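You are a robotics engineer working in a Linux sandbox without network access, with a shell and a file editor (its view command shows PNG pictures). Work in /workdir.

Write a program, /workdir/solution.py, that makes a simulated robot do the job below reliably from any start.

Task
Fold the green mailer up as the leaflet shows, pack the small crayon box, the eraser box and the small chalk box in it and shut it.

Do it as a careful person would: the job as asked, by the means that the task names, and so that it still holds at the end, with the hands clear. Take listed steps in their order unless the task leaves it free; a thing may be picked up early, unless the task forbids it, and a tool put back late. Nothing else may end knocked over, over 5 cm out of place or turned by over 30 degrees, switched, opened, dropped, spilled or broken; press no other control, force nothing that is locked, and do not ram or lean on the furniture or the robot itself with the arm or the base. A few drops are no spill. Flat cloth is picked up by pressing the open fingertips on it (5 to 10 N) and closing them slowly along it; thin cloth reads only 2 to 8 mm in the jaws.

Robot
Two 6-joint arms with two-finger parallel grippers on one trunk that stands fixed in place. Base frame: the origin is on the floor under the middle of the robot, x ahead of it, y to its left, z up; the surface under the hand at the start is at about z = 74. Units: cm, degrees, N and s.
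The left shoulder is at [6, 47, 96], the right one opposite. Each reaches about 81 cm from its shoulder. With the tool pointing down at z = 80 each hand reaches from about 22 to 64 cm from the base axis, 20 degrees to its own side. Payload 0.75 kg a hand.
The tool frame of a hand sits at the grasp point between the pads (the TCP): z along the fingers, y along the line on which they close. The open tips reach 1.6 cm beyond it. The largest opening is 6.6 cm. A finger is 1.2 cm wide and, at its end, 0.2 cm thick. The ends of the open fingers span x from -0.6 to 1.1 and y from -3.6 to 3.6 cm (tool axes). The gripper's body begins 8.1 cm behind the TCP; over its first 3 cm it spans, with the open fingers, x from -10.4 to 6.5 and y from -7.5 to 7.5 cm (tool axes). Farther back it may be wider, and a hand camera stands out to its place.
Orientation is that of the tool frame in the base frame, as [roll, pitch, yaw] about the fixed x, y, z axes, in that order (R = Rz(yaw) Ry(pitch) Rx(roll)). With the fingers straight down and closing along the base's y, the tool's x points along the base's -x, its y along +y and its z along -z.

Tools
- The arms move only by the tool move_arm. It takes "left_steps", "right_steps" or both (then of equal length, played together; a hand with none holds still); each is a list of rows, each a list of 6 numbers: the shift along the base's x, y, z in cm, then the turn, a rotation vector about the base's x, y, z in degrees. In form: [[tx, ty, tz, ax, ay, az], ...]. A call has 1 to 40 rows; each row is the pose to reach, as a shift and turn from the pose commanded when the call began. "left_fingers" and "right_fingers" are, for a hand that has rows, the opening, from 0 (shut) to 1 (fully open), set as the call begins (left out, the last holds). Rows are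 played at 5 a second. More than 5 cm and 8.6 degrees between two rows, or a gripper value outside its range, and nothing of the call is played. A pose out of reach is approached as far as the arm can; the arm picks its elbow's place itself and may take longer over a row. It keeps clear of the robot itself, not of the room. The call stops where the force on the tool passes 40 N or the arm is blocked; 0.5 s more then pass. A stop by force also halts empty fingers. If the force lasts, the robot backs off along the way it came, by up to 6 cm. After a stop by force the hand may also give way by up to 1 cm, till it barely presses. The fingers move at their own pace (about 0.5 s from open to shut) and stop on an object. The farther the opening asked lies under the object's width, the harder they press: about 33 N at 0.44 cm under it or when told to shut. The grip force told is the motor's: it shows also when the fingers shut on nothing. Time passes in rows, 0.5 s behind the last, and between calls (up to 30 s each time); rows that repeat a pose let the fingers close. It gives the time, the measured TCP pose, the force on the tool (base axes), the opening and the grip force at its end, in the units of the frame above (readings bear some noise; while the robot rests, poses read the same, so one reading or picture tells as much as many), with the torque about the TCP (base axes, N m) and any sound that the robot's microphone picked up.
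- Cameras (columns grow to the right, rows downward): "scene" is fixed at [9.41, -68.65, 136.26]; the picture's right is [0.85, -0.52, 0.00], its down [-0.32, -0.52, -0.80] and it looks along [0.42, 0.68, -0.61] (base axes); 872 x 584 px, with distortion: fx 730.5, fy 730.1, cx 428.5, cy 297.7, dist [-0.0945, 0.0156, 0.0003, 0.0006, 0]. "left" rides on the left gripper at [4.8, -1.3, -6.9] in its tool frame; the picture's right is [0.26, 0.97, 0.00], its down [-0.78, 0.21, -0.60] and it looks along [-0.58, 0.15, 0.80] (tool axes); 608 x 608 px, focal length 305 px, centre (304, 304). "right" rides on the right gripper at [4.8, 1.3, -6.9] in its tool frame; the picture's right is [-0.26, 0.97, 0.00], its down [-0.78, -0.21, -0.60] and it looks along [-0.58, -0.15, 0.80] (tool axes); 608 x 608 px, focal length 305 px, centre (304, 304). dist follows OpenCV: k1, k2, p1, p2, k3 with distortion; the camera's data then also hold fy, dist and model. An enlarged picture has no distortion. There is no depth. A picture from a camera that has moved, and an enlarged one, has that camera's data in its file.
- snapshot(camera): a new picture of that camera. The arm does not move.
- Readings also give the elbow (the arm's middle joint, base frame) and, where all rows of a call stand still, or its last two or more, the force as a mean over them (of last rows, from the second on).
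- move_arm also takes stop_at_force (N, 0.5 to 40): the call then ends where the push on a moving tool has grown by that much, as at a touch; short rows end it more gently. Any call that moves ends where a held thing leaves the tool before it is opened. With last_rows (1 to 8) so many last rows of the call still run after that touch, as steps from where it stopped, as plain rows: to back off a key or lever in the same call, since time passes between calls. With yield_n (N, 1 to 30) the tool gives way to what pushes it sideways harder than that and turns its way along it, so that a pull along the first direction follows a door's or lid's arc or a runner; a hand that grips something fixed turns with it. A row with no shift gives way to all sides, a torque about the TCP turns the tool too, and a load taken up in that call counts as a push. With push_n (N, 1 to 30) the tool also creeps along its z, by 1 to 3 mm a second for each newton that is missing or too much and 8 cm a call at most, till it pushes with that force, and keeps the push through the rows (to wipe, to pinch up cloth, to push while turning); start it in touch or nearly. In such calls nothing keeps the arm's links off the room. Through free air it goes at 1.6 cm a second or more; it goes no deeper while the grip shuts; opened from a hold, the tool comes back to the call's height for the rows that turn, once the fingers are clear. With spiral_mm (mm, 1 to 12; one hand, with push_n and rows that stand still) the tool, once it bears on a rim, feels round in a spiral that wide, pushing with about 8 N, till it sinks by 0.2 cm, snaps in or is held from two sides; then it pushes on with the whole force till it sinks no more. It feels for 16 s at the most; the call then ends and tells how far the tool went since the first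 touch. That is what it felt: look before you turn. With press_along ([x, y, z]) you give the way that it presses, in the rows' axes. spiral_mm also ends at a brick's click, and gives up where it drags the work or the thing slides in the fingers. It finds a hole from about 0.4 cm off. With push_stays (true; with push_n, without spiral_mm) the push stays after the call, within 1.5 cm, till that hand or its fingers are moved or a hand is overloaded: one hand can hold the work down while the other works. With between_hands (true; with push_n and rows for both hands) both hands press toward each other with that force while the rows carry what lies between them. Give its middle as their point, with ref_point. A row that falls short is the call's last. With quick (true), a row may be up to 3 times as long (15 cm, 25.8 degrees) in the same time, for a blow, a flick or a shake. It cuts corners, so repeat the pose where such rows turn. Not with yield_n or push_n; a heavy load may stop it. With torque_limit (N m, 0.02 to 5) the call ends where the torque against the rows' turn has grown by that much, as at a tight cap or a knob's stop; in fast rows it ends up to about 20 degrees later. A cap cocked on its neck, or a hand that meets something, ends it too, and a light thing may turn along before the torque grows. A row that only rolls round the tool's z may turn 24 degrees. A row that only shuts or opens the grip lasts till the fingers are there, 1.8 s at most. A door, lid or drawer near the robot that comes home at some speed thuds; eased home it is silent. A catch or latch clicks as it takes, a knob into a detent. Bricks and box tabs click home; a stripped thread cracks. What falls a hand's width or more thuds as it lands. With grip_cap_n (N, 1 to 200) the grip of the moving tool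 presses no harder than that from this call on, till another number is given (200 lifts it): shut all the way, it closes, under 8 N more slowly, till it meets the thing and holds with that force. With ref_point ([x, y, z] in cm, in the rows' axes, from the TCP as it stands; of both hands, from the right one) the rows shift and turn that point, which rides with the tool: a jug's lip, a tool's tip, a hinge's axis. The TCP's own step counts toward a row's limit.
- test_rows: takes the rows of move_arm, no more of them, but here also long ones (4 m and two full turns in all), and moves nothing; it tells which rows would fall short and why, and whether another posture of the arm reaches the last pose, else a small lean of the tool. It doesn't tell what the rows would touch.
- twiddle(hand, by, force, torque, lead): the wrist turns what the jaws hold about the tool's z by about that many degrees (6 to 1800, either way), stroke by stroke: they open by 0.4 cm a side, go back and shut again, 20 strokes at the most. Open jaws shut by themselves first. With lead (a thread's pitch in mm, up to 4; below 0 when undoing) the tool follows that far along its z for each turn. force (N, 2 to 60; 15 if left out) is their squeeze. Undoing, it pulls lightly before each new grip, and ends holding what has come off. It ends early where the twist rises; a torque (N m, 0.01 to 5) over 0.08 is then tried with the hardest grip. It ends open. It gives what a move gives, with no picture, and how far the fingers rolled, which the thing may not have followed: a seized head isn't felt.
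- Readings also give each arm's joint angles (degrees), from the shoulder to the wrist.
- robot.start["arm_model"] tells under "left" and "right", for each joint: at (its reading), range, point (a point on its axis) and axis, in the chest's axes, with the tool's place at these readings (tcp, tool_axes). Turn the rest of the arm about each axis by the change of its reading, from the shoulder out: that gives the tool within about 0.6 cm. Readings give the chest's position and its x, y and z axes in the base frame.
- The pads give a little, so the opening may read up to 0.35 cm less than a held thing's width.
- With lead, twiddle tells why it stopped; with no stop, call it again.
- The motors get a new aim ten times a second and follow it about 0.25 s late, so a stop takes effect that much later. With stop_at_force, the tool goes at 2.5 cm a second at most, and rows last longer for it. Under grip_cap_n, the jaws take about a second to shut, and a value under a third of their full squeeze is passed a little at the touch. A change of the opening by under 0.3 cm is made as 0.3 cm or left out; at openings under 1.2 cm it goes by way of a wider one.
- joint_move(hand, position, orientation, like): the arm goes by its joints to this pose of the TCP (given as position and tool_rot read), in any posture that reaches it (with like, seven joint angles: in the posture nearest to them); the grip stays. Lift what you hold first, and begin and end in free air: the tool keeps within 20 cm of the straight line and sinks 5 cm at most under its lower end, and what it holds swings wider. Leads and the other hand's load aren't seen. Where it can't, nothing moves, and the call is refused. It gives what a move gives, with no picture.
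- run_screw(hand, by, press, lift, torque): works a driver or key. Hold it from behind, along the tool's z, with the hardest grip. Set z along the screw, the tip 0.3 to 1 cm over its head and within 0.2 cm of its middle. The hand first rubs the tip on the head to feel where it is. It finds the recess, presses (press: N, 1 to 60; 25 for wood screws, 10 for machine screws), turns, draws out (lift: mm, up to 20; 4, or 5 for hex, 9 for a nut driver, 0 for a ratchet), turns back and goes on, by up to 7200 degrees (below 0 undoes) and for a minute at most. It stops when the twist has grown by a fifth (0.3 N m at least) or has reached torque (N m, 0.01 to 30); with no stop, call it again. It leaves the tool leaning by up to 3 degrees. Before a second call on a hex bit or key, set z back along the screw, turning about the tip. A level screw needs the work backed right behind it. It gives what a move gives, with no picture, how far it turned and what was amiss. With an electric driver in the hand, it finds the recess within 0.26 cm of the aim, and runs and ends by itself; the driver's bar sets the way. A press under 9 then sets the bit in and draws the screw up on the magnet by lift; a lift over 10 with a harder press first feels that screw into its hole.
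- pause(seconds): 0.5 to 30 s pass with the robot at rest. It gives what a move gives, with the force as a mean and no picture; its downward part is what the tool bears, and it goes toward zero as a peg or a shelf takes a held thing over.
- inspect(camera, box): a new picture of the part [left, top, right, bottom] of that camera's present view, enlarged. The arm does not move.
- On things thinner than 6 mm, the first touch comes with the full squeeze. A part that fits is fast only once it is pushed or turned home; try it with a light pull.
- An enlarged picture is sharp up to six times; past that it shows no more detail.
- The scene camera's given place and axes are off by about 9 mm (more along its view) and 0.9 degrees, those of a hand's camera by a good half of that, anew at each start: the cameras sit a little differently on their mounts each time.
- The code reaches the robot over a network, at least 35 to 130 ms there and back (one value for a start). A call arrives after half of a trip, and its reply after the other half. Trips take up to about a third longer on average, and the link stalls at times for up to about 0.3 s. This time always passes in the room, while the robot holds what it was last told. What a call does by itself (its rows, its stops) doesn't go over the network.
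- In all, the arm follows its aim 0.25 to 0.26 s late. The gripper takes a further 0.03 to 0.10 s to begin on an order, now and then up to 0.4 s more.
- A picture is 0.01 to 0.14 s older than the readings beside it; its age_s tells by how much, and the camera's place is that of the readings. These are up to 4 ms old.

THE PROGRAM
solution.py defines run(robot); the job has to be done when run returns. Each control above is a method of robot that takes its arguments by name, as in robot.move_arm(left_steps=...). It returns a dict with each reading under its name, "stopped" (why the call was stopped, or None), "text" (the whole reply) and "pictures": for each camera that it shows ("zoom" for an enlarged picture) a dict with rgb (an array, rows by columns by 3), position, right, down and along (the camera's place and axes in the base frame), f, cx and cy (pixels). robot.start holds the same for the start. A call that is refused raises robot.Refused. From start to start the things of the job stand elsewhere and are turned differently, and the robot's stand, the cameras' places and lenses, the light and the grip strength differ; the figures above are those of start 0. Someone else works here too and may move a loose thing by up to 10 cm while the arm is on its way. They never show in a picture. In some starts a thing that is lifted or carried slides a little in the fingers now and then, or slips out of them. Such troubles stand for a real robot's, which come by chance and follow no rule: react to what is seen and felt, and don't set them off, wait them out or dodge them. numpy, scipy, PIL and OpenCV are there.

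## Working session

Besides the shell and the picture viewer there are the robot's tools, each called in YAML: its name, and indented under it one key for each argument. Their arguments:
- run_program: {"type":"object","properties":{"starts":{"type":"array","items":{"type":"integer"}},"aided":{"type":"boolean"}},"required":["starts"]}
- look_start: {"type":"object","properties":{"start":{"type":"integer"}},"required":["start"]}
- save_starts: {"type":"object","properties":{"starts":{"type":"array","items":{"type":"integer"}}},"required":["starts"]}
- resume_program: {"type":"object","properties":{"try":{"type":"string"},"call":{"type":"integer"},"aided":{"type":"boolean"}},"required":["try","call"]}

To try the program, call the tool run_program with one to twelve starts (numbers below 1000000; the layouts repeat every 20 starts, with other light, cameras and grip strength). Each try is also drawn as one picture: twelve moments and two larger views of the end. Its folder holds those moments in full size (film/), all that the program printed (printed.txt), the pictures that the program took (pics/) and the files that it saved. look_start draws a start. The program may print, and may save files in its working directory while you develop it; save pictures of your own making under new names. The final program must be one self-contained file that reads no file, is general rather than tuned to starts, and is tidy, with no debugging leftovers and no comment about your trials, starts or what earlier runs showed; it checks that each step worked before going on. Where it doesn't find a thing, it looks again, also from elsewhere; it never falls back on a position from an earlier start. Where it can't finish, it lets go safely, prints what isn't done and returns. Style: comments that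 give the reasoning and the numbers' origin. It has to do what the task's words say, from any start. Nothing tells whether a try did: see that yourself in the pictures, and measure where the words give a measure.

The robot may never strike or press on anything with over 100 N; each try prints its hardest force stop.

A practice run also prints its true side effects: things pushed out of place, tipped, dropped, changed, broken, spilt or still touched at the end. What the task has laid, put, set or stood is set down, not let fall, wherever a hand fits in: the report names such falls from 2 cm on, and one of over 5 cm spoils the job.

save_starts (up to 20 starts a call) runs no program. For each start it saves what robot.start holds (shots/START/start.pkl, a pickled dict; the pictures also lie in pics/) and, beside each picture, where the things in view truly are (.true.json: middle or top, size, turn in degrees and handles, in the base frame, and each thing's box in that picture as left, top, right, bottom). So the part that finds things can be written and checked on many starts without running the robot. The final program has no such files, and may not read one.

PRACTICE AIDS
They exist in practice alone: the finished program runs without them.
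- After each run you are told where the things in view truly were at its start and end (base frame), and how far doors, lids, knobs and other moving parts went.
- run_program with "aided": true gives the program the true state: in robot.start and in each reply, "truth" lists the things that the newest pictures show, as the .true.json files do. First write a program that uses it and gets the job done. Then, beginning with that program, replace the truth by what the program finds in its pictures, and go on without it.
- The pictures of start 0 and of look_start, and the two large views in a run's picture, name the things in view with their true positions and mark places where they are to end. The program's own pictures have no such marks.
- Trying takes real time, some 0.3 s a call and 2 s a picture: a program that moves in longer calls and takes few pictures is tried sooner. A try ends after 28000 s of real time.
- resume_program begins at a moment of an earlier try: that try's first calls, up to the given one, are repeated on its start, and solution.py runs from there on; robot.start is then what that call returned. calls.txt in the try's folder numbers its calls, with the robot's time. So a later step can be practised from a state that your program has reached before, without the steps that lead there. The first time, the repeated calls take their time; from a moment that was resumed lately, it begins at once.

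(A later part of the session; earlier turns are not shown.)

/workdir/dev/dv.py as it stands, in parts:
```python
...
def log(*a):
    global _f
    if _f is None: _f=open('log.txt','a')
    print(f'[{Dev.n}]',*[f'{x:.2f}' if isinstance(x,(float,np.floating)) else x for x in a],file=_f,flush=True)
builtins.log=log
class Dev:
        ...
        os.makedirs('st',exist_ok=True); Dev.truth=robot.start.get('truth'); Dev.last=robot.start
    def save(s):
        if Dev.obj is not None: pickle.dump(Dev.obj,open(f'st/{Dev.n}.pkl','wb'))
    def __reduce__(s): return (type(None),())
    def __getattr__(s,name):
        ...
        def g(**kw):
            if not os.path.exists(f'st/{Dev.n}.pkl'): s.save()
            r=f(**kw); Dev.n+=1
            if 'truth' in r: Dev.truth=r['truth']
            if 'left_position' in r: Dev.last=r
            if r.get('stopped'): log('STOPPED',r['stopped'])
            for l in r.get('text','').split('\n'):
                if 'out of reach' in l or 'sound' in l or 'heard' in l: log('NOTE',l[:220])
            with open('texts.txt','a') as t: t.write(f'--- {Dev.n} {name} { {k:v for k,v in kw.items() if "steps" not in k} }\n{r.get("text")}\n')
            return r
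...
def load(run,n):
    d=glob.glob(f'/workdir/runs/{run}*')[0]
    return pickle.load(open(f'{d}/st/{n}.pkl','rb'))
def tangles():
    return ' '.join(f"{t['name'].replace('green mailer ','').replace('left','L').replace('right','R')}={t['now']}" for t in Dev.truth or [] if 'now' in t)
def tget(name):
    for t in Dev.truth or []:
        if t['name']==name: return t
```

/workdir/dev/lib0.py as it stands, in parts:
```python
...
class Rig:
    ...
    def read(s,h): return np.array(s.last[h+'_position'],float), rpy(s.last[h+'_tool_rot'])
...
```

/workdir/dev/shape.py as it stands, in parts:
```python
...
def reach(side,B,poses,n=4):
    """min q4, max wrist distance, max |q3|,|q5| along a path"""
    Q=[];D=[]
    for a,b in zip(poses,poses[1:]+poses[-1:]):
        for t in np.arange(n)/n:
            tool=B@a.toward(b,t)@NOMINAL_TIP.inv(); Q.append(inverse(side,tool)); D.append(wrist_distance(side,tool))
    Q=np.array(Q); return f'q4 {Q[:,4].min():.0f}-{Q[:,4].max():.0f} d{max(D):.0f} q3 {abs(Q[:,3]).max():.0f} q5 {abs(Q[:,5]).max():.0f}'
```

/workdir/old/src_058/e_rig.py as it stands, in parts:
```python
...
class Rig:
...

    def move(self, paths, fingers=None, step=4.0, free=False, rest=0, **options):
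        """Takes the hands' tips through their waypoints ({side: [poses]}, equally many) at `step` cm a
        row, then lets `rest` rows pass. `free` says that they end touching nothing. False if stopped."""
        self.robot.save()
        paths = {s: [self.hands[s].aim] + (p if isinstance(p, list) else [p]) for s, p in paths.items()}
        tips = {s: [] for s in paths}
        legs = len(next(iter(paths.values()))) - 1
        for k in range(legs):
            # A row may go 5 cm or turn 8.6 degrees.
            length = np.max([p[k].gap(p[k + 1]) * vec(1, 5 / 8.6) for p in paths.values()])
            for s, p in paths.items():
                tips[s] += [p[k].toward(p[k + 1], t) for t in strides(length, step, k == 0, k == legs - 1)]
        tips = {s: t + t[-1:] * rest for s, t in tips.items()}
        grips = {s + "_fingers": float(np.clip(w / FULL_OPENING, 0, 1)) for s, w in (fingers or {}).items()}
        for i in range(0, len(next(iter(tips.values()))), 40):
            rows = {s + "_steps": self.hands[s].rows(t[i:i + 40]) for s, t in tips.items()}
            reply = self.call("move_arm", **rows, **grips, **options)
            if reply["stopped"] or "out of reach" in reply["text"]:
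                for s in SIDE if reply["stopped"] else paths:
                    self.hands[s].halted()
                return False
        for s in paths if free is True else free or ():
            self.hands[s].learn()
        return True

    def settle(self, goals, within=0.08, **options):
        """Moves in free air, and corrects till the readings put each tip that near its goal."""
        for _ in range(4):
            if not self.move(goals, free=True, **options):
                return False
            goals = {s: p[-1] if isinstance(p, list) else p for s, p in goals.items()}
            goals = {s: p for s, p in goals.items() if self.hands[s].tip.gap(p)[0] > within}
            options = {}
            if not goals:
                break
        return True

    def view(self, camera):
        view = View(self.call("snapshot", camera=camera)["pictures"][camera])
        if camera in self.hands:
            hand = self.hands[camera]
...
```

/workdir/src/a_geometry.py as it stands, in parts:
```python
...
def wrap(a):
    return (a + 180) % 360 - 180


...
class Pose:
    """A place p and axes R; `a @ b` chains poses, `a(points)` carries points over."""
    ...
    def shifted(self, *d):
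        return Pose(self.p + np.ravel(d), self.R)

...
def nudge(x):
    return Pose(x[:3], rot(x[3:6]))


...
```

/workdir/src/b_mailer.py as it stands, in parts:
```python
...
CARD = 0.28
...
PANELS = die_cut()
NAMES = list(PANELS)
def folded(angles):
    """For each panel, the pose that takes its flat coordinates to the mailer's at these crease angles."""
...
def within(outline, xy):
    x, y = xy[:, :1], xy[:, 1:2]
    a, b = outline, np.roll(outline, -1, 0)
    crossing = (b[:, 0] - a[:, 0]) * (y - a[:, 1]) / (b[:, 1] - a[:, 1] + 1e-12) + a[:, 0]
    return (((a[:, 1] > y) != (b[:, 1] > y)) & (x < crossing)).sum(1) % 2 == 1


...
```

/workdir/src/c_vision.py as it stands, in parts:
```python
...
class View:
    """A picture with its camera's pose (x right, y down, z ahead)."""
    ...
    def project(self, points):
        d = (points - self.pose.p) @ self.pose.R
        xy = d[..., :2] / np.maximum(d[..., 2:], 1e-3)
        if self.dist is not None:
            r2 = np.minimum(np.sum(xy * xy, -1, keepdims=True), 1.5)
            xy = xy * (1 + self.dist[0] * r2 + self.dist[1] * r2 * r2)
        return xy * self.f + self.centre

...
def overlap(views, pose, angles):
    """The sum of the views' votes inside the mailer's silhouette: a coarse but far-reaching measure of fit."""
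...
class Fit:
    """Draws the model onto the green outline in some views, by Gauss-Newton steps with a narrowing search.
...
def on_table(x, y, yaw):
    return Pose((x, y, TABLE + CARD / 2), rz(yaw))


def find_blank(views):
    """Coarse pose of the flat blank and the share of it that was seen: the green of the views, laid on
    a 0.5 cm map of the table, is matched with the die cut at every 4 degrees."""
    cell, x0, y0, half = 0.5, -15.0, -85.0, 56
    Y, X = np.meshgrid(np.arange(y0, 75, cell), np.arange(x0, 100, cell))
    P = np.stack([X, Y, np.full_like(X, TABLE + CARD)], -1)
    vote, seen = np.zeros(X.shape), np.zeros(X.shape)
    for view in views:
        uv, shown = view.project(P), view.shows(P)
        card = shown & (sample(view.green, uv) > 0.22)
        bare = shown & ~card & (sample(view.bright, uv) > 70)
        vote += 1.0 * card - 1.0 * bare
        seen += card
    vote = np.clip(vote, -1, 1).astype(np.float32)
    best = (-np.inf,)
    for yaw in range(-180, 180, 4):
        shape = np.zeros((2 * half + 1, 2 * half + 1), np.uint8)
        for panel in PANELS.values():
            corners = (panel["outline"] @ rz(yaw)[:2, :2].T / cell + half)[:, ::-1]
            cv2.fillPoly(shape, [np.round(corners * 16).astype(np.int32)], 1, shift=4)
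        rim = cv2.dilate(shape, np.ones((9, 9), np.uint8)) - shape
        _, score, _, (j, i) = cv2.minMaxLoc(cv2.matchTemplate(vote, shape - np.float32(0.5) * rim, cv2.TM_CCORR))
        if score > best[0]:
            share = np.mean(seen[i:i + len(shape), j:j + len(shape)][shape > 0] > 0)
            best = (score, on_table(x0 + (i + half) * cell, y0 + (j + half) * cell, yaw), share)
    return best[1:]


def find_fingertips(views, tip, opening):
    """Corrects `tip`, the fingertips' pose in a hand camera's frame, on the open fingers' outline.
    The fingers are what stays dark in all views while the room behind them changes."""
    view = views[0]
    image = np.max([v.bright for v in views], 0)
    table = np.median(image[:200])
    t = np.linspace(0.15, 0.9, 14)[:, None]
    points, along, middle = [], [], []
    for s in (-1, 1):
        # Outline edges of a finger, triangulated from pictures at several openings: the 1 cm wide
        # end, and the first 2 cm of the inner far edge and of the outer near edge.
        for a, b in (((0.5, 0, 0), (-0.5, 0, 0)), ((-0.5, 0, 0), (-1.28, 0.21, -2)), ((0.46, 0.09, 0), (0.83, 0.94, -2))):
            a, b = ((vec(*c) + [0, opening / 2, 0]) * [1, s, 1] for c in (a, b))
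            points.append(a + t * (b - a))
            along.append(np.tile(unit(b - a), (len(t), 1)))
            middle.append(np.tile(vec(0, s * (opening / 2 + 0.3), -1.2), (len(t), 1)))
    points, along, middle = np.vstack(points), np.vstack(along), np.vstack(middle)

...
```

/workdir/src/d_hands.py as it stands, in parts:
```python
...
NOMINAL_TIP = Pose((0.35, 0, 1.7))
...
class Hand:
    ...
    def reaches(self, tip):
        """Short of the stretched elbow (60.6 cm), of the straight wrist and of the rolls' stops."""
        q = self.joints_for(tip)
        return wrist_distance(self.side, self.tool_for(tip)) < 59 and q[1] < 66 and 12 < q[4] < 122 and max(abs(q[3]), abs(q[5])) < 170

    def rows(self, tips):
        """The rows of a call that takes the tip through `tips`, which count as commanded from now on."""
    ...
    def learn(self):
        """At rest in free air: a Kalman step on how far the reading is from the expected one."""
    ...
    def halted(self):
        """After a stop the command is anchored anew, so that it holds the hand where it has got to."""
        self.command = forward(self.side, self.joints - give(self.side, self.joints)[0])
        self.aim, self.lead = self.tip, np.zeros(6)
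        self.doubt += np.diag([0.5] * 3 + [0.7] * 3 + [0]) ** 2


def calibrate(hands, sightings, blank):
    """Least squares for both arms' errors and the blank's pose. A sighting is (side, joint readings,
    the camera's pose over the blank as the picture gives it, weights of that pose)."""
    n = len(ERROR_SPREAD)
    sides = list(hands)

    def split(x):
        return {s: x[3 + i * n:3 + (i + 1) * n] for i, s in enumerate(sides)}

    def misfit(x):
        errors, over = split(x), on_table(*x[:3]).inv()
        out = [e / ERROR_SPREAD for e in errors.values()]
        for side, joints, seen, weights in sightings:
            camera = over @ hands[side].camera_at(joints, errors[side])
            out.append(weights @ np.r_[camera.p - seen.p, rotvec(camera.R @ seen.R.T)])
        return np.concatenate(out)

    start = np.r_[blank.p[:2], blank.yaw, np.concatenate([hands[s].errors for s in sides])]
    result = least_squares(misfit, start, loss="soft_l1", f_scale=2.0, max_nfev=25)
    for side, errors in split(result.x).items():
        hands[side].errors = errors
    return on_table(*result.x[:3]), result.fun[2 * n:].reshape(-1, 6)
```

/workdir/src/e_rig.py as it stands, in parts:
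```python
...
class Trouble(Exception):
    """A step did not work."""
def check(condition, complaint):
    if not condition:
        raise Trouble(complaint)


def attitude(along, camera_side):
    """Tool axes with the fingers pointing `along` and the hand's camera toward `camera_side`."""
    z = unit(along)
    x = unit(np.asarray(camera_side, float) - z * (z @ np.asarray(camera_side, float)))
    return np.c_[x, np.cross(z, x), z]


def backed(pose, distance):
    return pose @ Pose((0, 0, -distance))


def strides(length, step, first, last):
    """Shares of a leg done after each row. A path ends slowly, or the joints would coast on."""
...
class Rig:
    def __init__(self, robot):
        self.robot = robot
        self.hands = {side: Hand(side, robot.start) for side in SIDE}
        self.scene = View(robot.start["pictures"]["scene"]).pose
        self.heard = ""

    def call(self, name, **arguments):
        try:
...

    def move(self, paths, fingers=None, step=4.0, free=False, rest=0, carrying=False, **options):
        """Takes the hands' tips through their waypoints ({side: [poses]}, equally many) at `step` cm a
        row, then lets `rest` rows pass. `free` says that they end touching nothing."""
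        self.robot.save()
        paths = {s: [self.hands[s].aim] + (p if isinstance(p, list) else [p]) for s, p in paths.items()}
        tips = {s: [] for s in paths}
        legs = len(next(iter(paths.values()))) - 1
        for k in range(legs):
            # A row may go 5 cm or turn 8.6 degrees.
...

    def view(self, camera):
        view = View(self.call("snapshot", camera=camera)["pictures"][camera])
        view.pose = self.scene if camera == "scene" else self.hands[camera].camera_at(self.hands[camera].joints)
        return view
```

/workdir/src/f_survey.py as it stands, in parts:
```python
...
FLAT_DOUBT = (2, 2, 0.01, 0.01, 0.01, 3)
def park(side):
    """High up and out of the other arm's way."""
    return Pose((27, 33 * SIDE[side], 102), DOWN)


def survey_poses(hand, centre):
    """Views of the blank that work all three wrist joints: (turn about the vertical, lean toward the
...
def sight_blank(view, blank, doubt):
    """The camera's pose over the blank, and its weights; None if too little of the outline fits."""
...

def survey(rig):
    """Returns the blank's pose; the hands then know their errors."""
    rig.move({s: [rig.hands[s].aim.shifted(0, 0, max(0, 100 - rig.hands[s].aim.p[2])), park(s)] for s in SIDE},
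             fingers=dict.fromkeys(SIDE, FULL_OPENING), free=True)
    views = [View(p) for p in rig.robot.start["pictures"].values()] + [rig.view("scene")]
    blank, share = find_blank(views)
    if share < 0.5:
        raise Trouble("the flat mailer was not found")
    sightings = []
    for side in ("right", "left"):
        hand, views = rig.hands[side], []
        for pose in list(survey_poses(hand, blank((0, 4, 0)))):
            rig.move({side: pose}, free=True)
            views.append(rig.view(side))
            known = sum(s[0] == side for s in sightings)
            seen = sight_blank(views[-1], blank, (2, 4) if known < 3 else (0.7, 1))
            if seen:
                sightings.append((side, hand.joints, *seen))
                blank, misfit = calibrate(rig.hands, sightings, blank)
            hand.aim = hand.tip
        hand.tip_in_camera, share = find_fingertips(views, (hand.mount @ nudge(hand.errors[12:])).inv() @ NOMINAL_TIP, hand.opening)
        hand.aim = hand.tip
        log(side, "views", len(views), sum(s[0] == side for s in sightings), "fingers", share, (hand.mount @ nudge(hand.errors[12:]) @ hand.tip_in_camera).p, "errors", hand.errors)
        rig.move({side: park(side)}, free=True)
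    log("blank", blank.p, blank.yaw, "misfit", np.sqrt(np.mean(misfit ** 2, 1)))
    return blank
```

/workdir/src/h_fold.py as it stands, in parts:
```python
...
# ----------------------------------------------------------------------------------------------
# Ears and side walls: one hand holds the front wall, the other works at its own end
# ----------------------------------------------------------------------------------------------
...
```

```bash
cd /workdir; python3 - <<'E'
import re
p='src/e_rig.py'; s=open(p).read()
a=s.index("    def move(self"); b=s.index("    def view(self")
s=s[:a]+'''    def move(self, paths, fingers=None, step=4.0, free=False, rest=0, **options):
        """Takes the hands' tips through their waypoints ({side: [poses]}) at `step` cm a row, then
        lets `rest` rows pass. `free` says that they end touching nothing."""
        paths = {s: p if isinstance(p, list) else [p] for s, p in paths.items()}
        legs = max(map(len, paths.values()))
        paths = {s: [self.hands[s].aim] * (1 + legs - len(p)) + p for s, p in paths.items()}
        tips = {s: [] for s in paths}
        for k in range(legs):
            # A row may go 5 cm or turn 8.6 degrees.
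            length = np.max([p[k].gap(p[k + 1]) * vec(1, 5 / 8.6) for p in paths.values()])
            for s, p in paths.items():
                tips[s] += [p[k].toward(p[k + 1], t) for t in strides(length, step, k == 0, k == legs - 1)]
        tips = {s: t + t[-1:] * rest for s, t in tips.items()}
        grips = {s + "_fingers": float(np.clip(w / FULL_OPENING, 0, 1)) for s, w in (fingers or {}).items()}
        while any(tips.values()):
            tips = self.play(tips, {**grips, **options})
        for s in paths if free else ():
            self.hands[s].learn()

    def play(self, tips, options):
        """One call of at most 40 rows; returns the tip poses that are still to do."""
        reply = self.call("move_arm", **{s + "_steps": self.hands[s].rows(t[:40]) for s, t in tips.items()}, **options)
        stopped = reply["stopped"]
        if not stopped:
            shortfalls = np.array(re.findall(r"short by ([\\d.]+) cm and ([\\d.]+) degrees", reply["text"]), float)
            if len(shortfalls) and np.any(shortfalls > (1, 6)):
                for s in tips:
                    self.hands[s].halted()
                raise Trouble("a pose is out of reach")
            return {s: t[40:] for s, t in tips.items()}
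        aims = {s: hand.aim for s, hand in self.hands.items()}
        for hand in self.hands.values():
            hand.halted()
        lost = re.search(r"row (\\d+) \\((\\w+) hand\\): the held thing left", stopped)
        check(lost and lost[2] not in self.holding, stopped)
        # Card that slides off a pushing finger counts as a lost load too: both hands then take up their ways again.
        done, count = int(lost[1]) - 1, len(next(iter(tips.values())))
        rest = {s: tips[s][done:] if s in tips else [aims[s]] * (count - done) for s in SIDE}
        return {s: [self.hands[s].aim.toward(t[0], k) for k in (0.33, 0.67)] + t for s, t in rest.items()}

'''+s[b:]
s=s.replace('''        self.heard = ""

    def call''','''        self.holding = {}
        self.heard = ""

    def call''')
open(p,'w').write(s)

p='src/c_vision.py'; s=open(p).read()
a=s.index("def find_blank")
s=s[:a]+'''def climb(views, pose, angles, creases):
    """Pattern search for the best overlap, over the pose on the table and the named creases. Each cm
    and degree of change has its price, so that what the views don't show stays as it was believed."""
    price = np.r_[8, 8, 2, np.full(len(creases), 0.5)]

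    def state(x):
        return on_table(*pose.p[:2] + x[:2], pose.yaw + x[2]), {**angles, **{n: angles[n] + d for n, d in zip(creases, x[3:])}}

    def score(x):
        return overlap(views, *state(x)) - price @ np.abs(x)

    x = np.zeros(len(price))
    best = score(x)
    for size in (4, 4, 2, 2, 1, 1, 0.5):
        for i in range(len(x))[::-1]:
            if i >= 3 and size == 4:
                values = np.arange(0, 111, 10) - angles[creases[i - 3]]
            else:
                values = x[i] + vec(-2, -1, 1, 2) * size * (1 if i < 2 else 4)
            for value in values:
                trial = np.r_[x[:i], value, x[i + 1:]]
                if (s := score(trial)) > best:
                    x, best = trial, s
    return state(x)


'''+s[a:]
open(p,'w').write(s)

p='src/f_survey.py'; s=open(p).read()
a=s.index("def survey(rig)")
s=s[:a]+'''def survey(rig):
    """Returns the blank's pose; the hands and the scene camera then know their errors."""
    rig.move({s: [rig.hands[s].aim.shifted(0, 0, max(0, 100 - rig.hands[s].aim.p[2])), park(s)] for s in SIDE},
             fingers=dict.fromkeys(SIDE, FULL_OPENING), free=True)
    scene = rig.view("scene")
    blank, share = find_blank([scene])
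    if share < 0.6:
        views = [scene]
        for side in SIDE:
            rig.move({side: Pose((40, 18 * SIDE[side], 106), ry(-15) @ DOWN)}, free=True)
            views.append(rig.view(side))
            rig.move({side: park(side)}, free=True)
        blank, share = find_blank(views)
    check(share > 0.5, "the flat mailer was not found")
    sightings = []
    for side in ("right", "left"):
        hand, views = rig.hands[side], []
        for pose in list(survey_poses(hand, blank((0, 4, 0)))):
            rig.move({side: pose}, free=True)
            views.append(rig.view(side))
            known = sum(s[0] == side for s in sightings)
            seen = sight_blank(views[-1], blank, (2, 4) if known < 3 else (0.7, 1))
            if seen:
                sightings.append((side, hand.joints, *seen))
                blank = calibrate(rig.hands, sightings, blank)
            hand.aim = hand.tip
        hand.tip_in_camera, share = find_fingertips(views, (hand.mount @ nudge(hand.errors[12:])).inv() @ NOMINAL_TIP, hand.opening)
        hand.aim = hand.tip
        log(side, "views", len(views), sum(s[0] == side for s in sightings), "fingers", share, (hand.mount @ nudge(hand.errors[12:]) @ hand.tip_in_camera).p, "errors", hand.errors)
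        rig.move({side: park(side)}, free=True)
        check(sum(s[0] == side for s in sightings) >= 4 and share > 0.4, f"the {side} hand's camera could not be gauged")
    check(sight_blank(scene, blank, (1.0, 1.01)), "the scene camera could not be gauged")
    rig.scene = scene.pose
    again = Fit([rig.view("scene")], blank, {}, FLAT_DOUBT, (0.01, 0.01))
    log("blank", blank.p, blank.yaw, "again", again.agreement, again.pose.gap(blank))
    check(again.agreement > 0.7 and np.all(np.less(again.pose.gap(blank), (0.3, 1))), "the mailer was moved meanwhile")
    return blank
'''
open(p,'w').write(s)
p='src/d_hands.py'; s=open(p).read()
s=s.replace("    return on_table(*result.x[:3]), result.fun[2 * n:].reshape(-1, 6)","    return on_table(*result.x[:3])")
open(p,'w').write(s)
E
cat > src/g_work.py <<'E'
from f_survey import *

# ----------------------------------------------------------------------------------------------
# Working on the mailer. Poses from here on are in the mailer's axes; they are written for the
# right hand and mirrored for the left.
# ----------------------------------------------------------------------------------------------

END = {"left": "L", "right": "R"}

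# Fingers straight down, named by the side that the hand's camera is on.
CAM_LEFT, CAM_FRONT, CAM_RIGHT, CAM_BACK = (rz(a) @ DOWN for a in (0, 90, 180, -90))

# From here a hand's camera has the whole mailer in view, also with the lid upright.
WATCH = Pose((21, 0, 13), ry(25) @ CAM_RIGHT)

# Where a hand takes a panel to hold the mailer (flat coordinates), and the creases' angles then.
GRIPS = {
    "front": (Pose((3.5, -7.75, 0), rx(90) @ ry(28) @ CAM_LEFT), dict(front=84)),
    "lid": (Pose((7.0, 14.15, 0), attitude((-sin(55), -cos(55), 0), (-cos(55), sin(55), 0))), dict(back=92, lid=0)),
    "tuck": (Pose((6.2, 23.73, 0), attitude((-sin(75), -cos(75), 0), (-cos(75), sin(75), 0))), dict(back=90, lid=0, tuck=0)),
}

# A crease gives back a third of its fold, and takes about 5 s to set.
SETTING_ROWS = 24


def sided(side, pose):
    if side == "right":
        return pose
    mirror = np.diag([-1.0, 1, 1])
    return Pose(mirror @ pose.p, mirror @ pose.R @ np.diag([1.0, -1, 1]))


def finger_at(point, R, opening, outward):
    """Tip pose that puts the inner edge of one fingertip on `point`: that of the finger on the `outward` side."""
    y = R[:, 1] * np.sign(R[:, 1] @ np.asarray(outward, float))
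    return Pose(np.asarray(point, float) - y * opening / 2, R)


def grip(side, part, angles):
    return sided(side, folded(angles)[part] @ GRIPS[part][0])


def near(a, b, distance, angle):
    return np.all(np.less(a.gap(b), (distance, angle)))


class Work(Rig):
    """The robot and what it believes of the mailer: its pose `box` and its creases' `angles`."""

    def __init__(self, robot):
        super().__init__(robot)
        self.box, self.angles = None, dict.fromkeys(NAMES[1:], 0.0)

    def go(self, paths, fingers=None, **options):
        self.move({s: [self.box @ p for p in (path if isinstance(path, list) else [path])] for s, path in paths.items()},
                  fingers, **options)

    def at(self, side):
        return self.box.inv() @ self.hands[side].aim

    def tip(self, side):
        return self.box.inv() @ self.hands[side].tip

    def lag(self, side, most):
        """By how much a pushing hand stays behind its aim."""
        lag = self.at(side).p - self.tip(side).p
        return lag * min(1, most / (np.linalg.norm(lag) + 1e-9))

    def swing(self, side, start, goal):
        return [self.box.inv() @ p for p in self.hands[side].swing(self.box @ start, self.box @ goal)]

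    def route(self, side, goal):
        """Waypoints to `goal` that do all turning beyond the hand's own end of the mailer."""
        def outside(pose):
            x, y, z = sided(side, pose).p
            return Pose((-SIDE[side] * max(x, 21), max(y, -3), max(z, 11)), pose.R)

        start = outside(self.at(side))
        return [start] + self.swing(side, start, outside(goal)) + [goal]

    def travel(self, side, goal, opening):
        self.go({side: self.route(side, goal)}, {side: opening}, free=True)

    def look(self, *creases, hands=tuple(SIDE)):
        """Fits the model anew; the named creases may be far from what was believed. Returns how far the mailer has moved."""
        views = [self.view(c) for c in ("scene", *hands) if c not in self.holding]
        pose, angles = climb(views, self.box, self.angles, creases)
        fit = Fit(views, pose, angles, (0.6, 0.6, 0.01, 0.01, 0.01, 2), (0.1, 0.2), {n: 6 if n in creases else 2 for n in angles})
        note(self, views, creases, pose, angles, fit)
        check(fit.support > 80 and fit.agreement > 0.6, "the mailer does not look as it should")
        moved = vec(1, 0.2) @ self.box.gap(fit.pose)
        self.box, self.angles = on_table(*fit.pose.p[:2], fit.pose.yaw), fit.angles
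        return moved

    def approach(self, side, goal, opening, *creases):
        """Goes to `goal`, just short of the work, and looks from there."""
        self.travel(side, goal, opening)
        check(self.look(*creases) < 3, "the mailer has moved")

    def watch(self, *sides):
        self.go({s: self.route(s, sided(s, WATCH)) for s in sides}, free=True)

    def open_and_leave(self, side, opening, distance=8):
        tip = self.tip(side)
        self.holding.pop(side, None)
        self.go({side: tip}, {side: opening}, rest=2, grip_cap_n=200)
        self.go({side: backed(tip, distance)}, step=2, free=True)

    def shut_on_card(self, side, pose):
        """The card reads 0.2 cm between the pads."""
        self.go({side: pose}, {side: 0}, rest=3, grip_cap_n=200)
        check(0.08 < self.hands[side].opening < 0.5, "the fingers missed the card")

    def let_go(self):
        for side, part in list(self.holding.items()):
            if part == "front":
                # Friction keeps the wall up to 11 degrees beyond where it springs to: it is left at the inner end of that band.
                self.go({side: [grip(side, part, dict(front=a)) for a in (92, 88)]}, step=1)
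                self.angles["front"] = 88
            self.open_and_leave(side, 3.5)
            self.watch(side)

    def hold(self, side, part, place):
        """The hand takes the mailer by that panel, slides it to `place` and keeps it down on the table."""
        if self.holding.get(side) != part:
            self.let_go()
            self.approach(side, backed(grip(side, part, self.angles), 8), 3.0 if part == "front" else 5.0, "front", "back")
            pose = grip(side, part, self.angles)
            self.go({side: [backed(pose, 5), pose]}, step=2, free=True)
            self.shut_on_card(side, pose)
            self.holding[side] = part
            self.angles.update(GRIPS[part][1])
            self.go({side: grip(side, part, self.angles).shifted(0, 0, -0.45)}, step=1)
        if not near(self.box, place, 1.0, 3):
            in_hand = self.hands[side].tip.inv() @ self.box
            try:
                self.move({side: place @ self.at(side)}, step=2)
            finally:
                box = self.hands[side].tip @ in_hand
                self.box = on_table(*box.p[:2], box.yaw)
            check(self.hands[side].opening > 0.08, "the mailer slipped out of the fingers")

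    def recover(self):
        """After trouble both hands draw back along their fingers, and the mailer is looked at afresh."""
        for side in sorted(SIDE, key=lambda s: s in self.holding):
            x, y, z = self.tip(side).p
            if abs(x) < 20 and abs(y) < 27 and z < 22 or z < 6:
                self.open_and_leave(side, max(self.hands[side].opening, 2.5 * (self.hands[side].opening > 0.08)))
            self.holding.pop(side, None)
        self.look(*NAMES[1:], hands=())
        self.watch(*SIDE)
        self.look(*NAMES[1:])
E
rm src/h_fold.py; cat > src/h_walls.py <<'E'
from g_work import *

# ----------------------------------------------------------------------------------------------
# The front and the back wall
# ----------------------------------------------------------------------------------------------

# The blank is worked on here, clear of the tray and the leaflet, and turned so that the gripper's
# rail, which reaches 16 cm in front of the middle, keeps off the robot's platform.
FLAT = on_table(32.5, -20.5, -66)

OUTLINE = np.pad(np.vstack([p["outline"] for p in PANELS.values()]), ((0, 0), (0, 1)))


def next_stop(box):
    """The way to FLAT goes in turns of 40 degrees at most, between the platform (x 17) and the tray (y 2)."""
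    turn = wrap(FLAT.yaw - box.yaw)
    if abs(turn) <= 40:
        return FLAT
    yaw = box.yaw + turn / np.ceil(abs(turn) / 40)
    outline = on_table(0, 0, yaw)(OUTLINE)
    return on_table(max(FLAT.p[0], 18 - outline[:, 0].min()), min(FLAT.p[1], 1.1 - outline[:, 1].max()), yaw)


def on_blank(point):
    ring = point[:2] + [(1.3 * cos(a), 1.3 * sin(a)) for a in range(0, 360, 45)]
    return np.mean(np.any([within(p["outline"], ring) for p in PANELS.values()], 0)) > 0.8


def drag_paths(work, goal):
    """Tip poses (base frame) of two shut hands that lean outward, 18 cm apart, as they move the blank to `goal`."""
    stations = [work.box.toward(goal, t) for t in np.linspace(0, 1, 4)]
    across = work.box.toward(goal, 0.5).R.T @ (0, 1, 0)
    for offset, lean in ((9, 25), (12, 25), (15, 25), (12, 35), (15, 35), (17, 42), (12, 45)):
        points = {"left": across * offset, "right": across * (offset - 18)}
        paths = {s: [Pose(b(points[s] + (0, 0, CARD / 2)), rz(-90) @ sided(s, Pose(R=ry(lean if s == "left" else 25) @ CAM_RIGHT)).R)
                     for b in stations] for s in SIDE}
        if on_blank(points["left"]) and all(work.hands[s].reaches(p) for s in SIDE for p in paths[s]):
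            return paths
    raise Trouble("the flat mailer is out of reach")


def drag(work, goal):
    """The pads grip the card better than the card does the table, so two pressed fingertips steer it.
    The arms are as stiff as 16 to 20 N a cm: 0.5 cm of depth gives about 9 N."""
    depth = vec(0, 0, -0.5)
    work.move({s: work.hands[s].swing(work.hands[s].aim, p[0].shifted(0, 0, 8)) for s, p in drag_paths(work, goal).items()},
              dict.fromkeys(SIDE, 0), free=True)
    check(work.look() < 4, "the mailer has moved")
    paths = drag_paths(work, goal)
    work.move({s: p[0].shifted(0, 0, 0.8) for s, p in paths.items()}, free=True)
    work.move({s: p[0].shifted(depth) for s, p in paths.items()}, step=1)
    work.move({s: [q.shifted(depth) for q in p[1:]] for s, p in paths.items()}, step=1.5)
    work.move({s: p[-1].shifted(depth + np.clip(p[-1].p - work.hands[s].tip.p, -1.5, 1.5) * (1, 1, 0)) for s, p in paths.items()}, step=1)
    work.box = goal
    work.move({s: [work.hands[s].tip.shifted(0, 0, z) for z in (0, 1, 8)] for s in SIDE}, step=1.5, free=True)


def lay_ready(work):
    for _ in range(9):
        if near(work.box, FLAT, 1.2, 5):
            return
        drag(work, next_stop(work.box))
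        work.look()
    raise Trouble("the flat mailer did not follow the fingers")


def pinch_up(work, name, pinch, opening, guess, leans):
    """Raises a panel that lies flat or nearly so. One fingertip presses down just inside of its crease,
    the other shuts lightly on its free edge, and the hand leans about the first fingertip."""
    hand = work.hands["right"]

    def go(lean, width, fingers=None, depth=1.1, **options):
        work.go({"right": pinch(lean, width).shifted(0, 0, -depth)}, fingers, **options)

    work.go({"right": pinch(leans[0], opening).shifted(0, 0, 0.7)}, {"right": opening}, free=True)
    go(leans[0], opening, step=1)
    go(leans[0], guess, {"right": 0}, rest=5, grip_cap_n=8)
    check(hand.opening > 2 or work.angles[name] > 25, "the fingers missed the card's edge")
    for lean in leans[1:]:
        go(lean, hand.opening)
    work.call("pause", seconds=5)
    # The jaws shut of themselves once the panel tips over; it then stands, and the hand has to be upright to leave it.
    back, wide = (5, 2.5) if hand.opening < 2 else (leans[-1] / 2, opening)
    go(back, hand.opening)
    go(back, wide, {"right": wide}, rest=2, grip_cap_n=200)
    work.go({"right": [pinch(back, wide).shifted(0, 0, 0.5), pinch(5, wide).shifted(0, 0, 8)]}, step=2, free=True)
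    work.angles[name] = 70 if wide < opening else work.angles[name] + 18
    work.look(name)


def front_pinch(lean, opening):
    return finger_at((7, -4.85, CARD / 2), rx(2 - lean) @ CAM_RIGHT, opening, (0, 1, 0))


def front_fork(angle, radius=3.6):
    """Astride the front wall. The hand never leans toward the robot, or its rail would meet the platform."""
    return Pose(folded({"front": angle})["front"]((7, -5.15 - radius, 0)), rx(90 - max(angle, 90)) @ CAM_RIGHT)


def raise_front(work):
    for _ in range(6):
        angle = work.angles["front"]
        if angle > 50:
            break
        if not near(work.box, FLAT, 1.2 + angle / 15, 5 + angle / 6):
            lay_ready(work)
        if work.tip("left").p[0] > -19 or work.tip("left").p[2] > 16:
            work.watch("left")
        if not near(work.at("right"), front_pinch(5, 6.6).shifted(0, 0, 8), 4, 20):
            work.approach("right", front_pinch(5, 6.6).shifted(0, 0, 8), 6.6, "front")
        pinch_up(work, "front", front_pinch, 6.6, 6.1 - angle / 20, (0, 20, 40) if angle < 9 else (5, 20, 35, 50))
    check(work.angles["front"] > 50, "the front wall does not come up")
    for _ in range(3):
        if work.angles["front"] > 80:
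            return work.watch("right")
        angle = work.angles["front"]
        if not near(work.at("right"), front_fork(angle).shifted(0, 0, 5), 4, 20):
            work.approach("right", front_fork(angle).shifted(0, 0, 5), 4.5, "front")
        work.go({"right": [front_fork(angle).shifted(0, 0, z) for z in (4, 0)]}, {"right": 4.5}, step=2, free=True)
        work.shut_on_card("right", front_fork(max(angle, 85)))
        # 147 degrees is as far as the rail lets the hand lean.
        work.go({"right": [front_fork(a) for a in (105, 125, 147)]}, rest=SETTING_ROWS)
        work.go({"right": [front_fork(a) for a in (125, 105, 92)]})
        work.open_and_leave("right", 3.0, 5)
        work.angles["front"] = 87
        work.look("front")
    check(work.angles["front"] > 80, "the front wall does not stay up")


def ear_pinch(lean, opening):
    return finger_at((8.5, 7.6, CARD / 2), ry(2 - lean) @ CAM_FRONT, opening, (-1, 0, 0))


def ear_fork(back, ear, camera_below):
    """Grip on the right back ear. No single grip lets the wrist roll all the way, so there are two."""
    slant, x, radius, roll = (25, 11.2, 2.8, 1) if camera_below else (47, 11.3, 3.0, -1)
    R = attitude((-cos(slant), -sin(slant), 0), (roll * sin(slant), -roll * cos(slant), 0))
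    return folded({"back": back, "earBR": ear})["earBR"] @ Pose((x, 5.15 + radius, 0), R)


def raise_back(work):
    """The back wall has no free edge, so it is raised by its right ear."""
    if work.angles["back"] < 72 and not near(work.box, FLAT, 3.5, 12):
        work.hold("right", "front", FLAT)
        work.let_go()
    if work.angles["back"] < 40:
        for _ in range(3):
            if work.angles["earBR"] > 17:
                break
            work.approach("right", ear_pinch(5, 5.8).shifted(0, 0, 8), 5.8, "earBR")
            pinch_up(work, "earBR", ear_pinch, 5.8, 5.3, (0, 16, 24, 32, 48))
        check(work.angles["earBR"] > 17, "the back ear does not come up")
        back = max(work.angles["back"], 0)
        # The fingers come at 55 degrees to keep the rail off the table; the lower one passes under the ear's edge.
        pose = ear_fork(back, 55 - back / 2, True)
        over = pose.shifted(-0.8 * folded({"back": back, "earBR": 55 - back / 2})["earBR"].R[:, 2])
        work.go({"right": work.swing("right", work.at("right"), backed(over, 6))}, {"right": 3.6}, free=True)
        work.go({"right": over}, step=1.5, free=True)
        work.shut_on_card("right", pose)
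        path = [ear_fork(a, e, True) for a, e in ((15, 45), (30, 35), (50, 20), (70, 5), (90, 0), (105, -10)) if a > back]
        work.go({"right": path}, rest=SETTING_ROWS)
        work.go({"right": [ear_fork(a, 0, True) for a in (85, 68)]})
        work.open_and_leave("right", 3.0, 6)
        work.angles.update(back=57, earBR=0)
    for _ in range(3):
        if work.angles["back"] > 72:
            return
        work.approach("right", backed(ear_fork(max(work.angles["back"], 50), 0, False), 6), 3.5, "back", "earBR")
        check(work.angles["back"] > 40, "the back wall does not come up")
        pose = ear_fork(max(work.angles["back"], 50), work.angles["earBR"], False)
        work.go({"right": pose}, step=2, free=True)
        work.shut_on_card("right", pose)
        work.go({"right": [ear_fork(a, e, False) for a, e in ((90, 0), (120, -10), (142, -22))]}, rest=SETTING_ROWS)
        work.go({"right": [ear_fork(a, e, False) for a, e in ((120, -10), (100, 0), (88, 0))]})
        work.open_and_leave("right", 3.0, 6)
        work.angles.update(back=82, earBR=-4)
        work.watch("right")
        work.look("back")
    check(work.angles["back"] > 72, "the back wall does not stay up")
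E
cat > src/i_sides.py <<'E'
from h_walls import *

# ----------------------------------------------------------------------------------------------
# Ears and side walls: one hand holds the mailer, the other works at its own end
# ----------------------------------------------------------------------------------------------

# For each wall's ear: the hand's lean, the height of the push, and (ear's angle, hand's turn) on the way.
EAR_PATHS = {"back": (50, 1.3, ((-25, 15), (0, 15), (45, 10), (90, 0), (115, -6), (136, -12))),
             "front": (30, 2.3, ((-25, 10), (0, 10), (45, 5), (90, 0), (115, 0), (134, 0)))}


def ear_name(wall, side):
    return "ear" + wall[0].upper() + END[side]


def ear_push(side, wall, wall_angle, angle, yaw):
    lean, height, _ = EAR_PATHS[wall]
    toward, ear = 1 if wall == "back" else -1, ear_name(wall, "right")
    point = folded({wall: wall_angle, ear: angle})[ear]((9 + 3.7, toward * (5.15 + height), -0.55))
    return sided(side, Pose(point, rz(toward * yaw) @ ry(lean) @ CAM_RIGHT))


def fold_ears(work, side):
    """Shut fingers push each ear to 135 degrees, from where it springs back to about 76."""
    ears = [ear_name(wall, side) for wall in EAR_PATHS]
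    for _ in range(3):
        todo = [wall for wall in EAR_PATHS if work.angles[ear_name(wall, side)] < 55]
        if not todo:
            return
        # The mailer is turned so that the working wrist stays clear of its stops and of its straight pose.
        work.hold(OTHER[side], "front", on_table(33, -20.3, -95 if side == "left" else -88))
        work.approach(side, sided(side, WATCH), 0, "back", *ears)
        for wall in todo:
            path = [ear_push(side, wall, work.angles[wall], *k) for k in EAR_PATHS[wall][2]]
            work.go({side: work.route(side, backed(path[0], 6)) + path[:1]}, free=True)
            work.go({side: path[1:]}, step=1.5)
            work.go({side: path[-1].shifted(work.lag(side, 0.8))}, rest=SETTING_ROWS)
            work.go({side: path[4:1:-1] + [backed(path[2], 8)]}, step=1.5, free=True)
            work.angles[ear_name(wall, side)] = 76
        work.watch(side)
        work.look(*ears)
    raise Trouble(f"the {side} ears do not stay in")


def under_flap(side, x, z):
    return sided(side, finger_at((x, -1.5, z), ry(45) @ CAM_FRONT, 5.0, (1, 0, 0)))


def raise_flap(work, side):
    """The holding hand tips the mailer by 9 degrees, so that a finger gets under the flap. That finger
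    stands the outer wall up and bends the rest over its top."""
    holder, end = OTHER[side], END[side]
    work.approach(side, under_flap(side, 24, 8), 5.0, "front")
    level, edge = work.at(holder), vec(-9.3, 0, 0)
    tipped = sided(side, Pose(edge, ry(-9)) @ Pose(-edge) @ sided(side, level.shifted(0, 0, 0.5)))
    work.go({holder: tipped, side: under_flap(side, 24.5, 2.6)}, step=1.5)
    work.go({side: under_flap(side, 19.6, 2.8)}, step=1.5)
    arc = [under_flap(side, 9.3 + 10.3 * cos(a), 10.3 * sin(a)) for a in (22, 38, 55, 72, 88)]
    over = [under_flap(side, 9.3 - 4.55 * sin(a), 5.84 + 4.55 * cos(a)) for a in (15, 30, 45, 60, 75, 92)]
    work.go({holder: level, side: arc[0]}, step=1)
    work.go({side: arc[1:] + over}, step=2, rest=SETTING_ROWS)
    work.go({side: [over[3], under_flap(side, 9.3, 9.5), under_flap(side, 14, 8), under_flap(side, 19, 8)]}, step=2.5, free=True)
    work.angles.update({"outer" + end: 50, "top" + end: 42, "inner" + end: 8})


def astride(side, x, z, opening=6.6, lean=0, yaw=0):
    """The fingers on both sides of the side wall, placed by the inner one."""
    return sided(side, finger_at((x, -1.8, z), rz(yaw) @ ry(lean) @ CAM_BACK, opening, (-1, 0, 0)))


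def roll_flap(work, side):
    """The inner finger lays the flap over the ears and pushes it down inside; the jaws then press it
    against the outer wall and draw it down till its tab catches."""
    end, hand = END[side], work.hands[side]

    def on_inner(outer, lean, yaw):
        angles = {"outerR": outer, "topR": work.angles["top" + end], "innerR": work.angles["inner" + end]}
        x, _, z = folded(angles)["innerR"]((19.0, 0, -0.3))
        return astride(side, x, z, 6.6, lean, yaw)

    rest = work.angles["outer" + end]
    path = [on_inner(rest - 25, 10, -20), on_inner(rest, 10, -12), on_inner(rest / 2 + 48, 5, 0), on_inner(96, 5, 0)]
    work.travel(side, path[0].shifted(-2 * SIDE[side], 0, 2), 6.6)
    work.go({side: path + [astride(side, 5.9, 4.9, lean=6)]}, step=1.5)
    work.go({side: [astride(side, 5.9, 4.6, 3.9, 3), astride(side, 6.1, 2.2, 3.9)]}, {side: 3.9}, step=1)
    work.go({side: astride(side, 7.3, 2.5, 2.4)}, {side: 2.4}, step=1)
    for _ in range(2):
        work.go({side: astride(side, 8.45, 2.8, 0.85)}, {side: 0}, step=1, rest=3, grip_cap_n=200)
        # Both walls and the ears between them read 0.85 cm.
        rolled = 0.6 < hand.opening < 1.15
        if rolled:
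            work.go({side: astride(side, 8.45, 1.3, 0.85)}, step=0.5, rest=2)
        work.go({side: astride(side, 8.3, 2.6, 0.85)}, {side: 2.0}, step=1, rest=2)
        if rolled:
            break
    work.go({side: [astride(side, 8.5, 7.5, 0.85), astride(side, 15, 10, 0.85, 10, -20)]}, {side: 3.0}, free=True)
    work.angles.update({"outer" + end: 90, "top" + end: 80, "inner" + end: 100, "earF" + end: 90, "earB" + end: 90})


def press_home(work, side):
    """A press on the wall's top drives the tab through its slot; it clicks 0.5 cm below the first touch."""
    def above(x, z):
        return sided(side, Pose((x, -1.5, z), ry(50) @ CAM_FRONT))

    work.go({side: work.route(side, above(9, 8.5)) + [above(7.4, 6.3)]}, {side: 0}, free=True)
    work.go({side: above(7.4, 4.4)}, step=0.5, rest=2)
    work.go({side: [above(7.4, 6.5), above(9, 8.5)]}, step=1.5, free=True)
    work.angles.update({"top" + END[side]: 88, "inner" + END[side]: 92})


def fold_side(work, side):
    holder, end = OTHER[side], END[side]
    creases = [name + end for name in ("outer", "top", "inner")]
    work.heard = ""
    for _ in range(4):
        if work.angles["outer" + end] < 35:
            work.hold(holder, "lid", on_table(33, -20.3, -90 if side == "right" else -93))
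            raise_flap(work, side)
        # With its flap up the mailer can come nearer to the tray, and so into the left arm's reach.
        work.hold(holder, "lid", on_table(33, -20.3, -90) if side == "right" else on_table(35, -10, -90))
        work.approach(side, sided(side, WATCH), 6.6, "front", *creases)
        if 35 <= work.angles["outer" + end] < 80:
            roll_flap(work, side)
            work.watch(side)
            work.look("front", *creases)
        if work.angles["outer" + end] >= 80:
            press_home(work, side)
            if "click" in work.heard:
                return
            set_front_upright(work, side)
    raise Trouble(f"the {side} side wall does not click home")


def set_front_upright(work, side):
    """The tab only finds its slot while the front wall stands upright, and that may have sunk outward."""
    def before(y, z):
        return sided(side, Pose((6, y, z), ry(15) @ CAM_BACK))

    work.go({side: work.route(side, before(-8.5, 7.5)) + [before(-8.5, 4.5)]}, {side: 0}, free=True)
    work.go({side: before(-5.7, 4.5)}, step=1, rest=2)
    work.go({side: [before(-8, 4.5), before(-8, 9)]}, step=2, free=True)
    work.angles["front"] = 90
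E
cat > src/z_run.py <<'E'
from i_sides import *

# ----------------------------------------------------------------------------------------------
# The job, in the leaflet's order
# ----------------------------------------------------------------------------------------------


def find_mailer(work):
    work.box = survey(work)


STEPS = [
    ("find the flat mailer", find_mailer),
    ("fold the front wall up", raise_front),
    ("fold the back wall up", raise_back),
    ("fold the left ears in", fold_ears, "left"),
    ("fold the right ears in", fold_ears, "right"),
    ("roll the right side wall", fold_side, "right"),
    ("roll the left side wall", fold_side, "left"),
]


def proceed(work, first=0, last=99):
    for k, (name, step, *arguments) in list(enumerate(STEPS))[first:last + 1]:
        work.step = k
        log("STEP", k, name)
        for attempt in range(4):
            try:
                if attempt and work.box:
                    work.recover()
                step(work, *arguments)
                break
            except Trouble as trouble:
                log("TROUBLE", trouble)
                print(f"{name}: {trouble}")
                stop_here()
        else:
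            return
E
mv src/k_close.py old/k_close.py
cat > dev/ex.py <<'E'
from dv import *
import importlib, traceback
for _f in sorted(glob.glob('/workdir/src/[g-z]_*.py')): globals().update({k:v for k,v in vars(importlib.import_module(os.path.basename(_f)[:-3])).items() if not k.startswith('__')})
TN={'front':'front wall','back':'back wall','lid':'lid','tuck':'tuck flap'}
for _e,_s in (('L','left'),('R','right')): TN.update({'earF'+_e:_s+' front ear','earB'+_e:_s+' back ear','outer'+_e:_s+' outer wall','top'+_e:_s+' wall top','inner'+_e:_s+' inner wall','wing'+_e:_s+' lid wing'})
class S: ang={}; things={}; troubles=0; limit=99; t0=time.time(); inside=False
def ang(name):
    t=tget('green mailer '+name); return t['now'] if t else None
def changed():
    out=[]
    for k,n in TN.items():
        a=ang(n)
        if a is not None and abs(a-S.ang.get(k,0))>2.5: S.ang[k]=a; out.append(f'{k}={a:.0f}')
    for t in Dev.truth or []:
        if 'now' not in t and 'centre' in t and 'inside' not in t['name']:
            v=np.r_[t['centre'],t.get('yaw',0)/5,t.get('tilt',0)/5]; n=t['name'].replace('small ','').replace('green ','').split()[0]
            if n not in S.things or np.abs(v-S.things[n]).max()>0.35:
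                S.things[n]=v; out.append(f"{n}({t['centre'][0]},{t['centre'][1]},{t['centre'][2]},{t.get('yaw',0):.0f},{t.get('tilt',0):.0f})")
    return ' '.join(out)
def caller():
    for f in traceback.extract_stack()[::-1]:
        if f.name not in ('caller','move','go','logged_move','note','look','travel','approach'): return f'{f.name}:{f.lineno}'
_move=Rig.move
def logged_move(self,paths,fingers=None,**kw):
    self.robot.save()
    try: _move(self,paths,fingers,**kw)
    finally:
        R=self.box.R.T if self.box else np.eye(3); s=[]
        for k in paths:
            h=self.hands[k]
            if not kw.get('free'): s.append(f"{k[0]} e{(R@(h.tip.p-h.aim.p)).round(1)} F{(R@h.force).round(0)} w{h.opening}")
        c=changed()
        if s or c: log(caller(),' | '.join(s),c)
Rig.move=logged_move
def note(work,views,creases,pose,angles,fit):
    t=tget('green mailer'); d=(fit.pose.p[:2]-t['centre'][:2]).round(2) if t else None
    tr={k:ang(n) for k,n in TN.items()}
    bad={k:(round(fit.angles[k]),round(a)) for k,a in tr.items() if a is not None and (abs(fit.angles[k]-a)>7 or k in creases[:4])}
    log('LOOK',caller(),len(views),fit.support,f'{fit.agreement:.2f}','moved',work.box.inv()(fit.pose.p)[:2].round(1),f'{wrap(fit.pose.yaw-work.box.yaw):.0f}',
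        'off',d,f"{wrap(fit.pose.yaw-t['yaw']):.1f}" if t else f'at {fit.pose.p[:2]} {fit.pose.yaw:.0f}',bad if t else {k:round(fit.angles[k]) for k in creases})
    os.makedirs('looks',exist_ok=True)
    pickle.dump(dict(cams=[(Dev.n-len(views)+i+1,c) for i,c in enumerate(work.cams[-len(views):])],box=work.box,angles=work.angles,creases=creases,truth=(t,tr),fit=(fit.pose,fit.angles)),open(f'looks/{Dev.n}.pkl','wb'))
builtins.note=note
_view=Rig.view
def logged_view(self,camera):
    v=_view(self,camera); self.cams=getattr(self,'cams',[])[-3:]+[(camera,v.pose)]; return v
Rig.view=logged_view
def stop_here():
    S.troubles+=1
    if S.troubles>S.limit: raise SystemExit('too many troubles')
builtins.stop_here=stop_here
def begin(robot,run=None,n=0,limit=99):
    robot=Dev(robot,n); S.ang={}; S.things={}; S.troubles=0; S.limit=limit; S.t0=time.time()
    if run is None: rig=Work(robot)
    else:
        rig=load(run,n); rig.robot=robot; rig.__class__=Work
    Dev.obj=rig
    return rig
def finish(rig):
    rig.robot.save(); log('END',changed(),f'{time.time()-S.t0:.0f}s cpu {time.process_time():.0f}')
def zoom(rig,half=120,at=(0,0,5)):
    v=View(dict(rig.robot.start['pictures']['scene']) if 'scene' in rig.robot.start.get('pictures',{}) else rig.robot.snapshot(camera='scene')['pictures']['scene'])
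    u,w=v.project(rig.box(at)); u=np.clip(u,half*1.5,872-half*1.5); w=np.clip(w,half,584-half)
    rig.call('inspect',camera='scene',box=[int(u-half*1.5),int(w-half),int(u+half*1.5),int(w+half)])
builtins.zoom=zoom
E
python3 - <<'E'
p='/workdir/dev/dv.py'; s=open(p).read()
s=s.replace("""            if not os.path.exists(f'st/{Dev.n}.pkl'): s.save()\n""","")
s=s.replace("""    def save(s):
        if Dev.obj is not None:""","""    def save(s,force=False):
        if Dev.obj is not None and (force or not os.path.exists(f'st/{Dev.n}.pkl')):""")
s=s.replace("""    print(f'[{Dev.n}]',""","""    if a and a[0]=='STEP': Dev.obj.robot.save(True)
    print(f'[{Dev.n}]',""")
open(p,'w').write(s)
E
cat > solution.py <<'E'
import sys; sys.path.insert(0,'/workdir/dev')
from ex import *
def run(robot):
    work=begin(robot,limit=1)
    try: proceed(work)
    except SystemExit: pass
    finish(work)
E
cd /tmp; PYTHONPATH=/workdir/dev python3 -c "import ex"; python3 -m pyflakes --version
```

```text
Traceback (most recent call last):
  File "<string>", line 1, in <module>
    import ex
  File "/workdir/dev/ex.py", line 3, in <module>
    for _f in sorted(glob.glob('/workdir/src/[g-z]_*.py')): globals().update({k:v for k,v in vars(importlib.import_module(os.path.basename(_f)[:-3])).items() if not k.startswith('__')})
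                                                                                                  ~~~~~~~~~~~~~~~~~~~~~~~^^^^^^^^^^^^^^^^^^^^^^^^^^^
    return _bootstrap._gcd_import(name[level:], package, level)
           ~~~~~~~~~~~~~~~~~~~~~~^^^^^^^^^^^^^^^^^^^^^^^^^^^^^^
  File "/workdir/src/g_work.py", line 1, in <module>
    from f_survey import *
  File "/workdir/src/f_survey.py", line 1, in <module>
    from e_rig import *
  File "/workdir/src/e_rig.py", line 1, in <module>
    from d_hands import *
  File "/workdir/src/d_hands.py", line 1, in <module>
    from c_vision import *
  File "/workdir/src/c_vision.py", line 1, in <module>
    from b_mailer import *
  File "/workdir/src/b_mailer.py", line 1, in <module>
    from a_geometry import *
  File "/workdir/src/a_geometry.py", line 3, in <module>
    import cv2
ModuleNotFoundError: No module named 'cv2'
python3.13: No module named pyflakes
```

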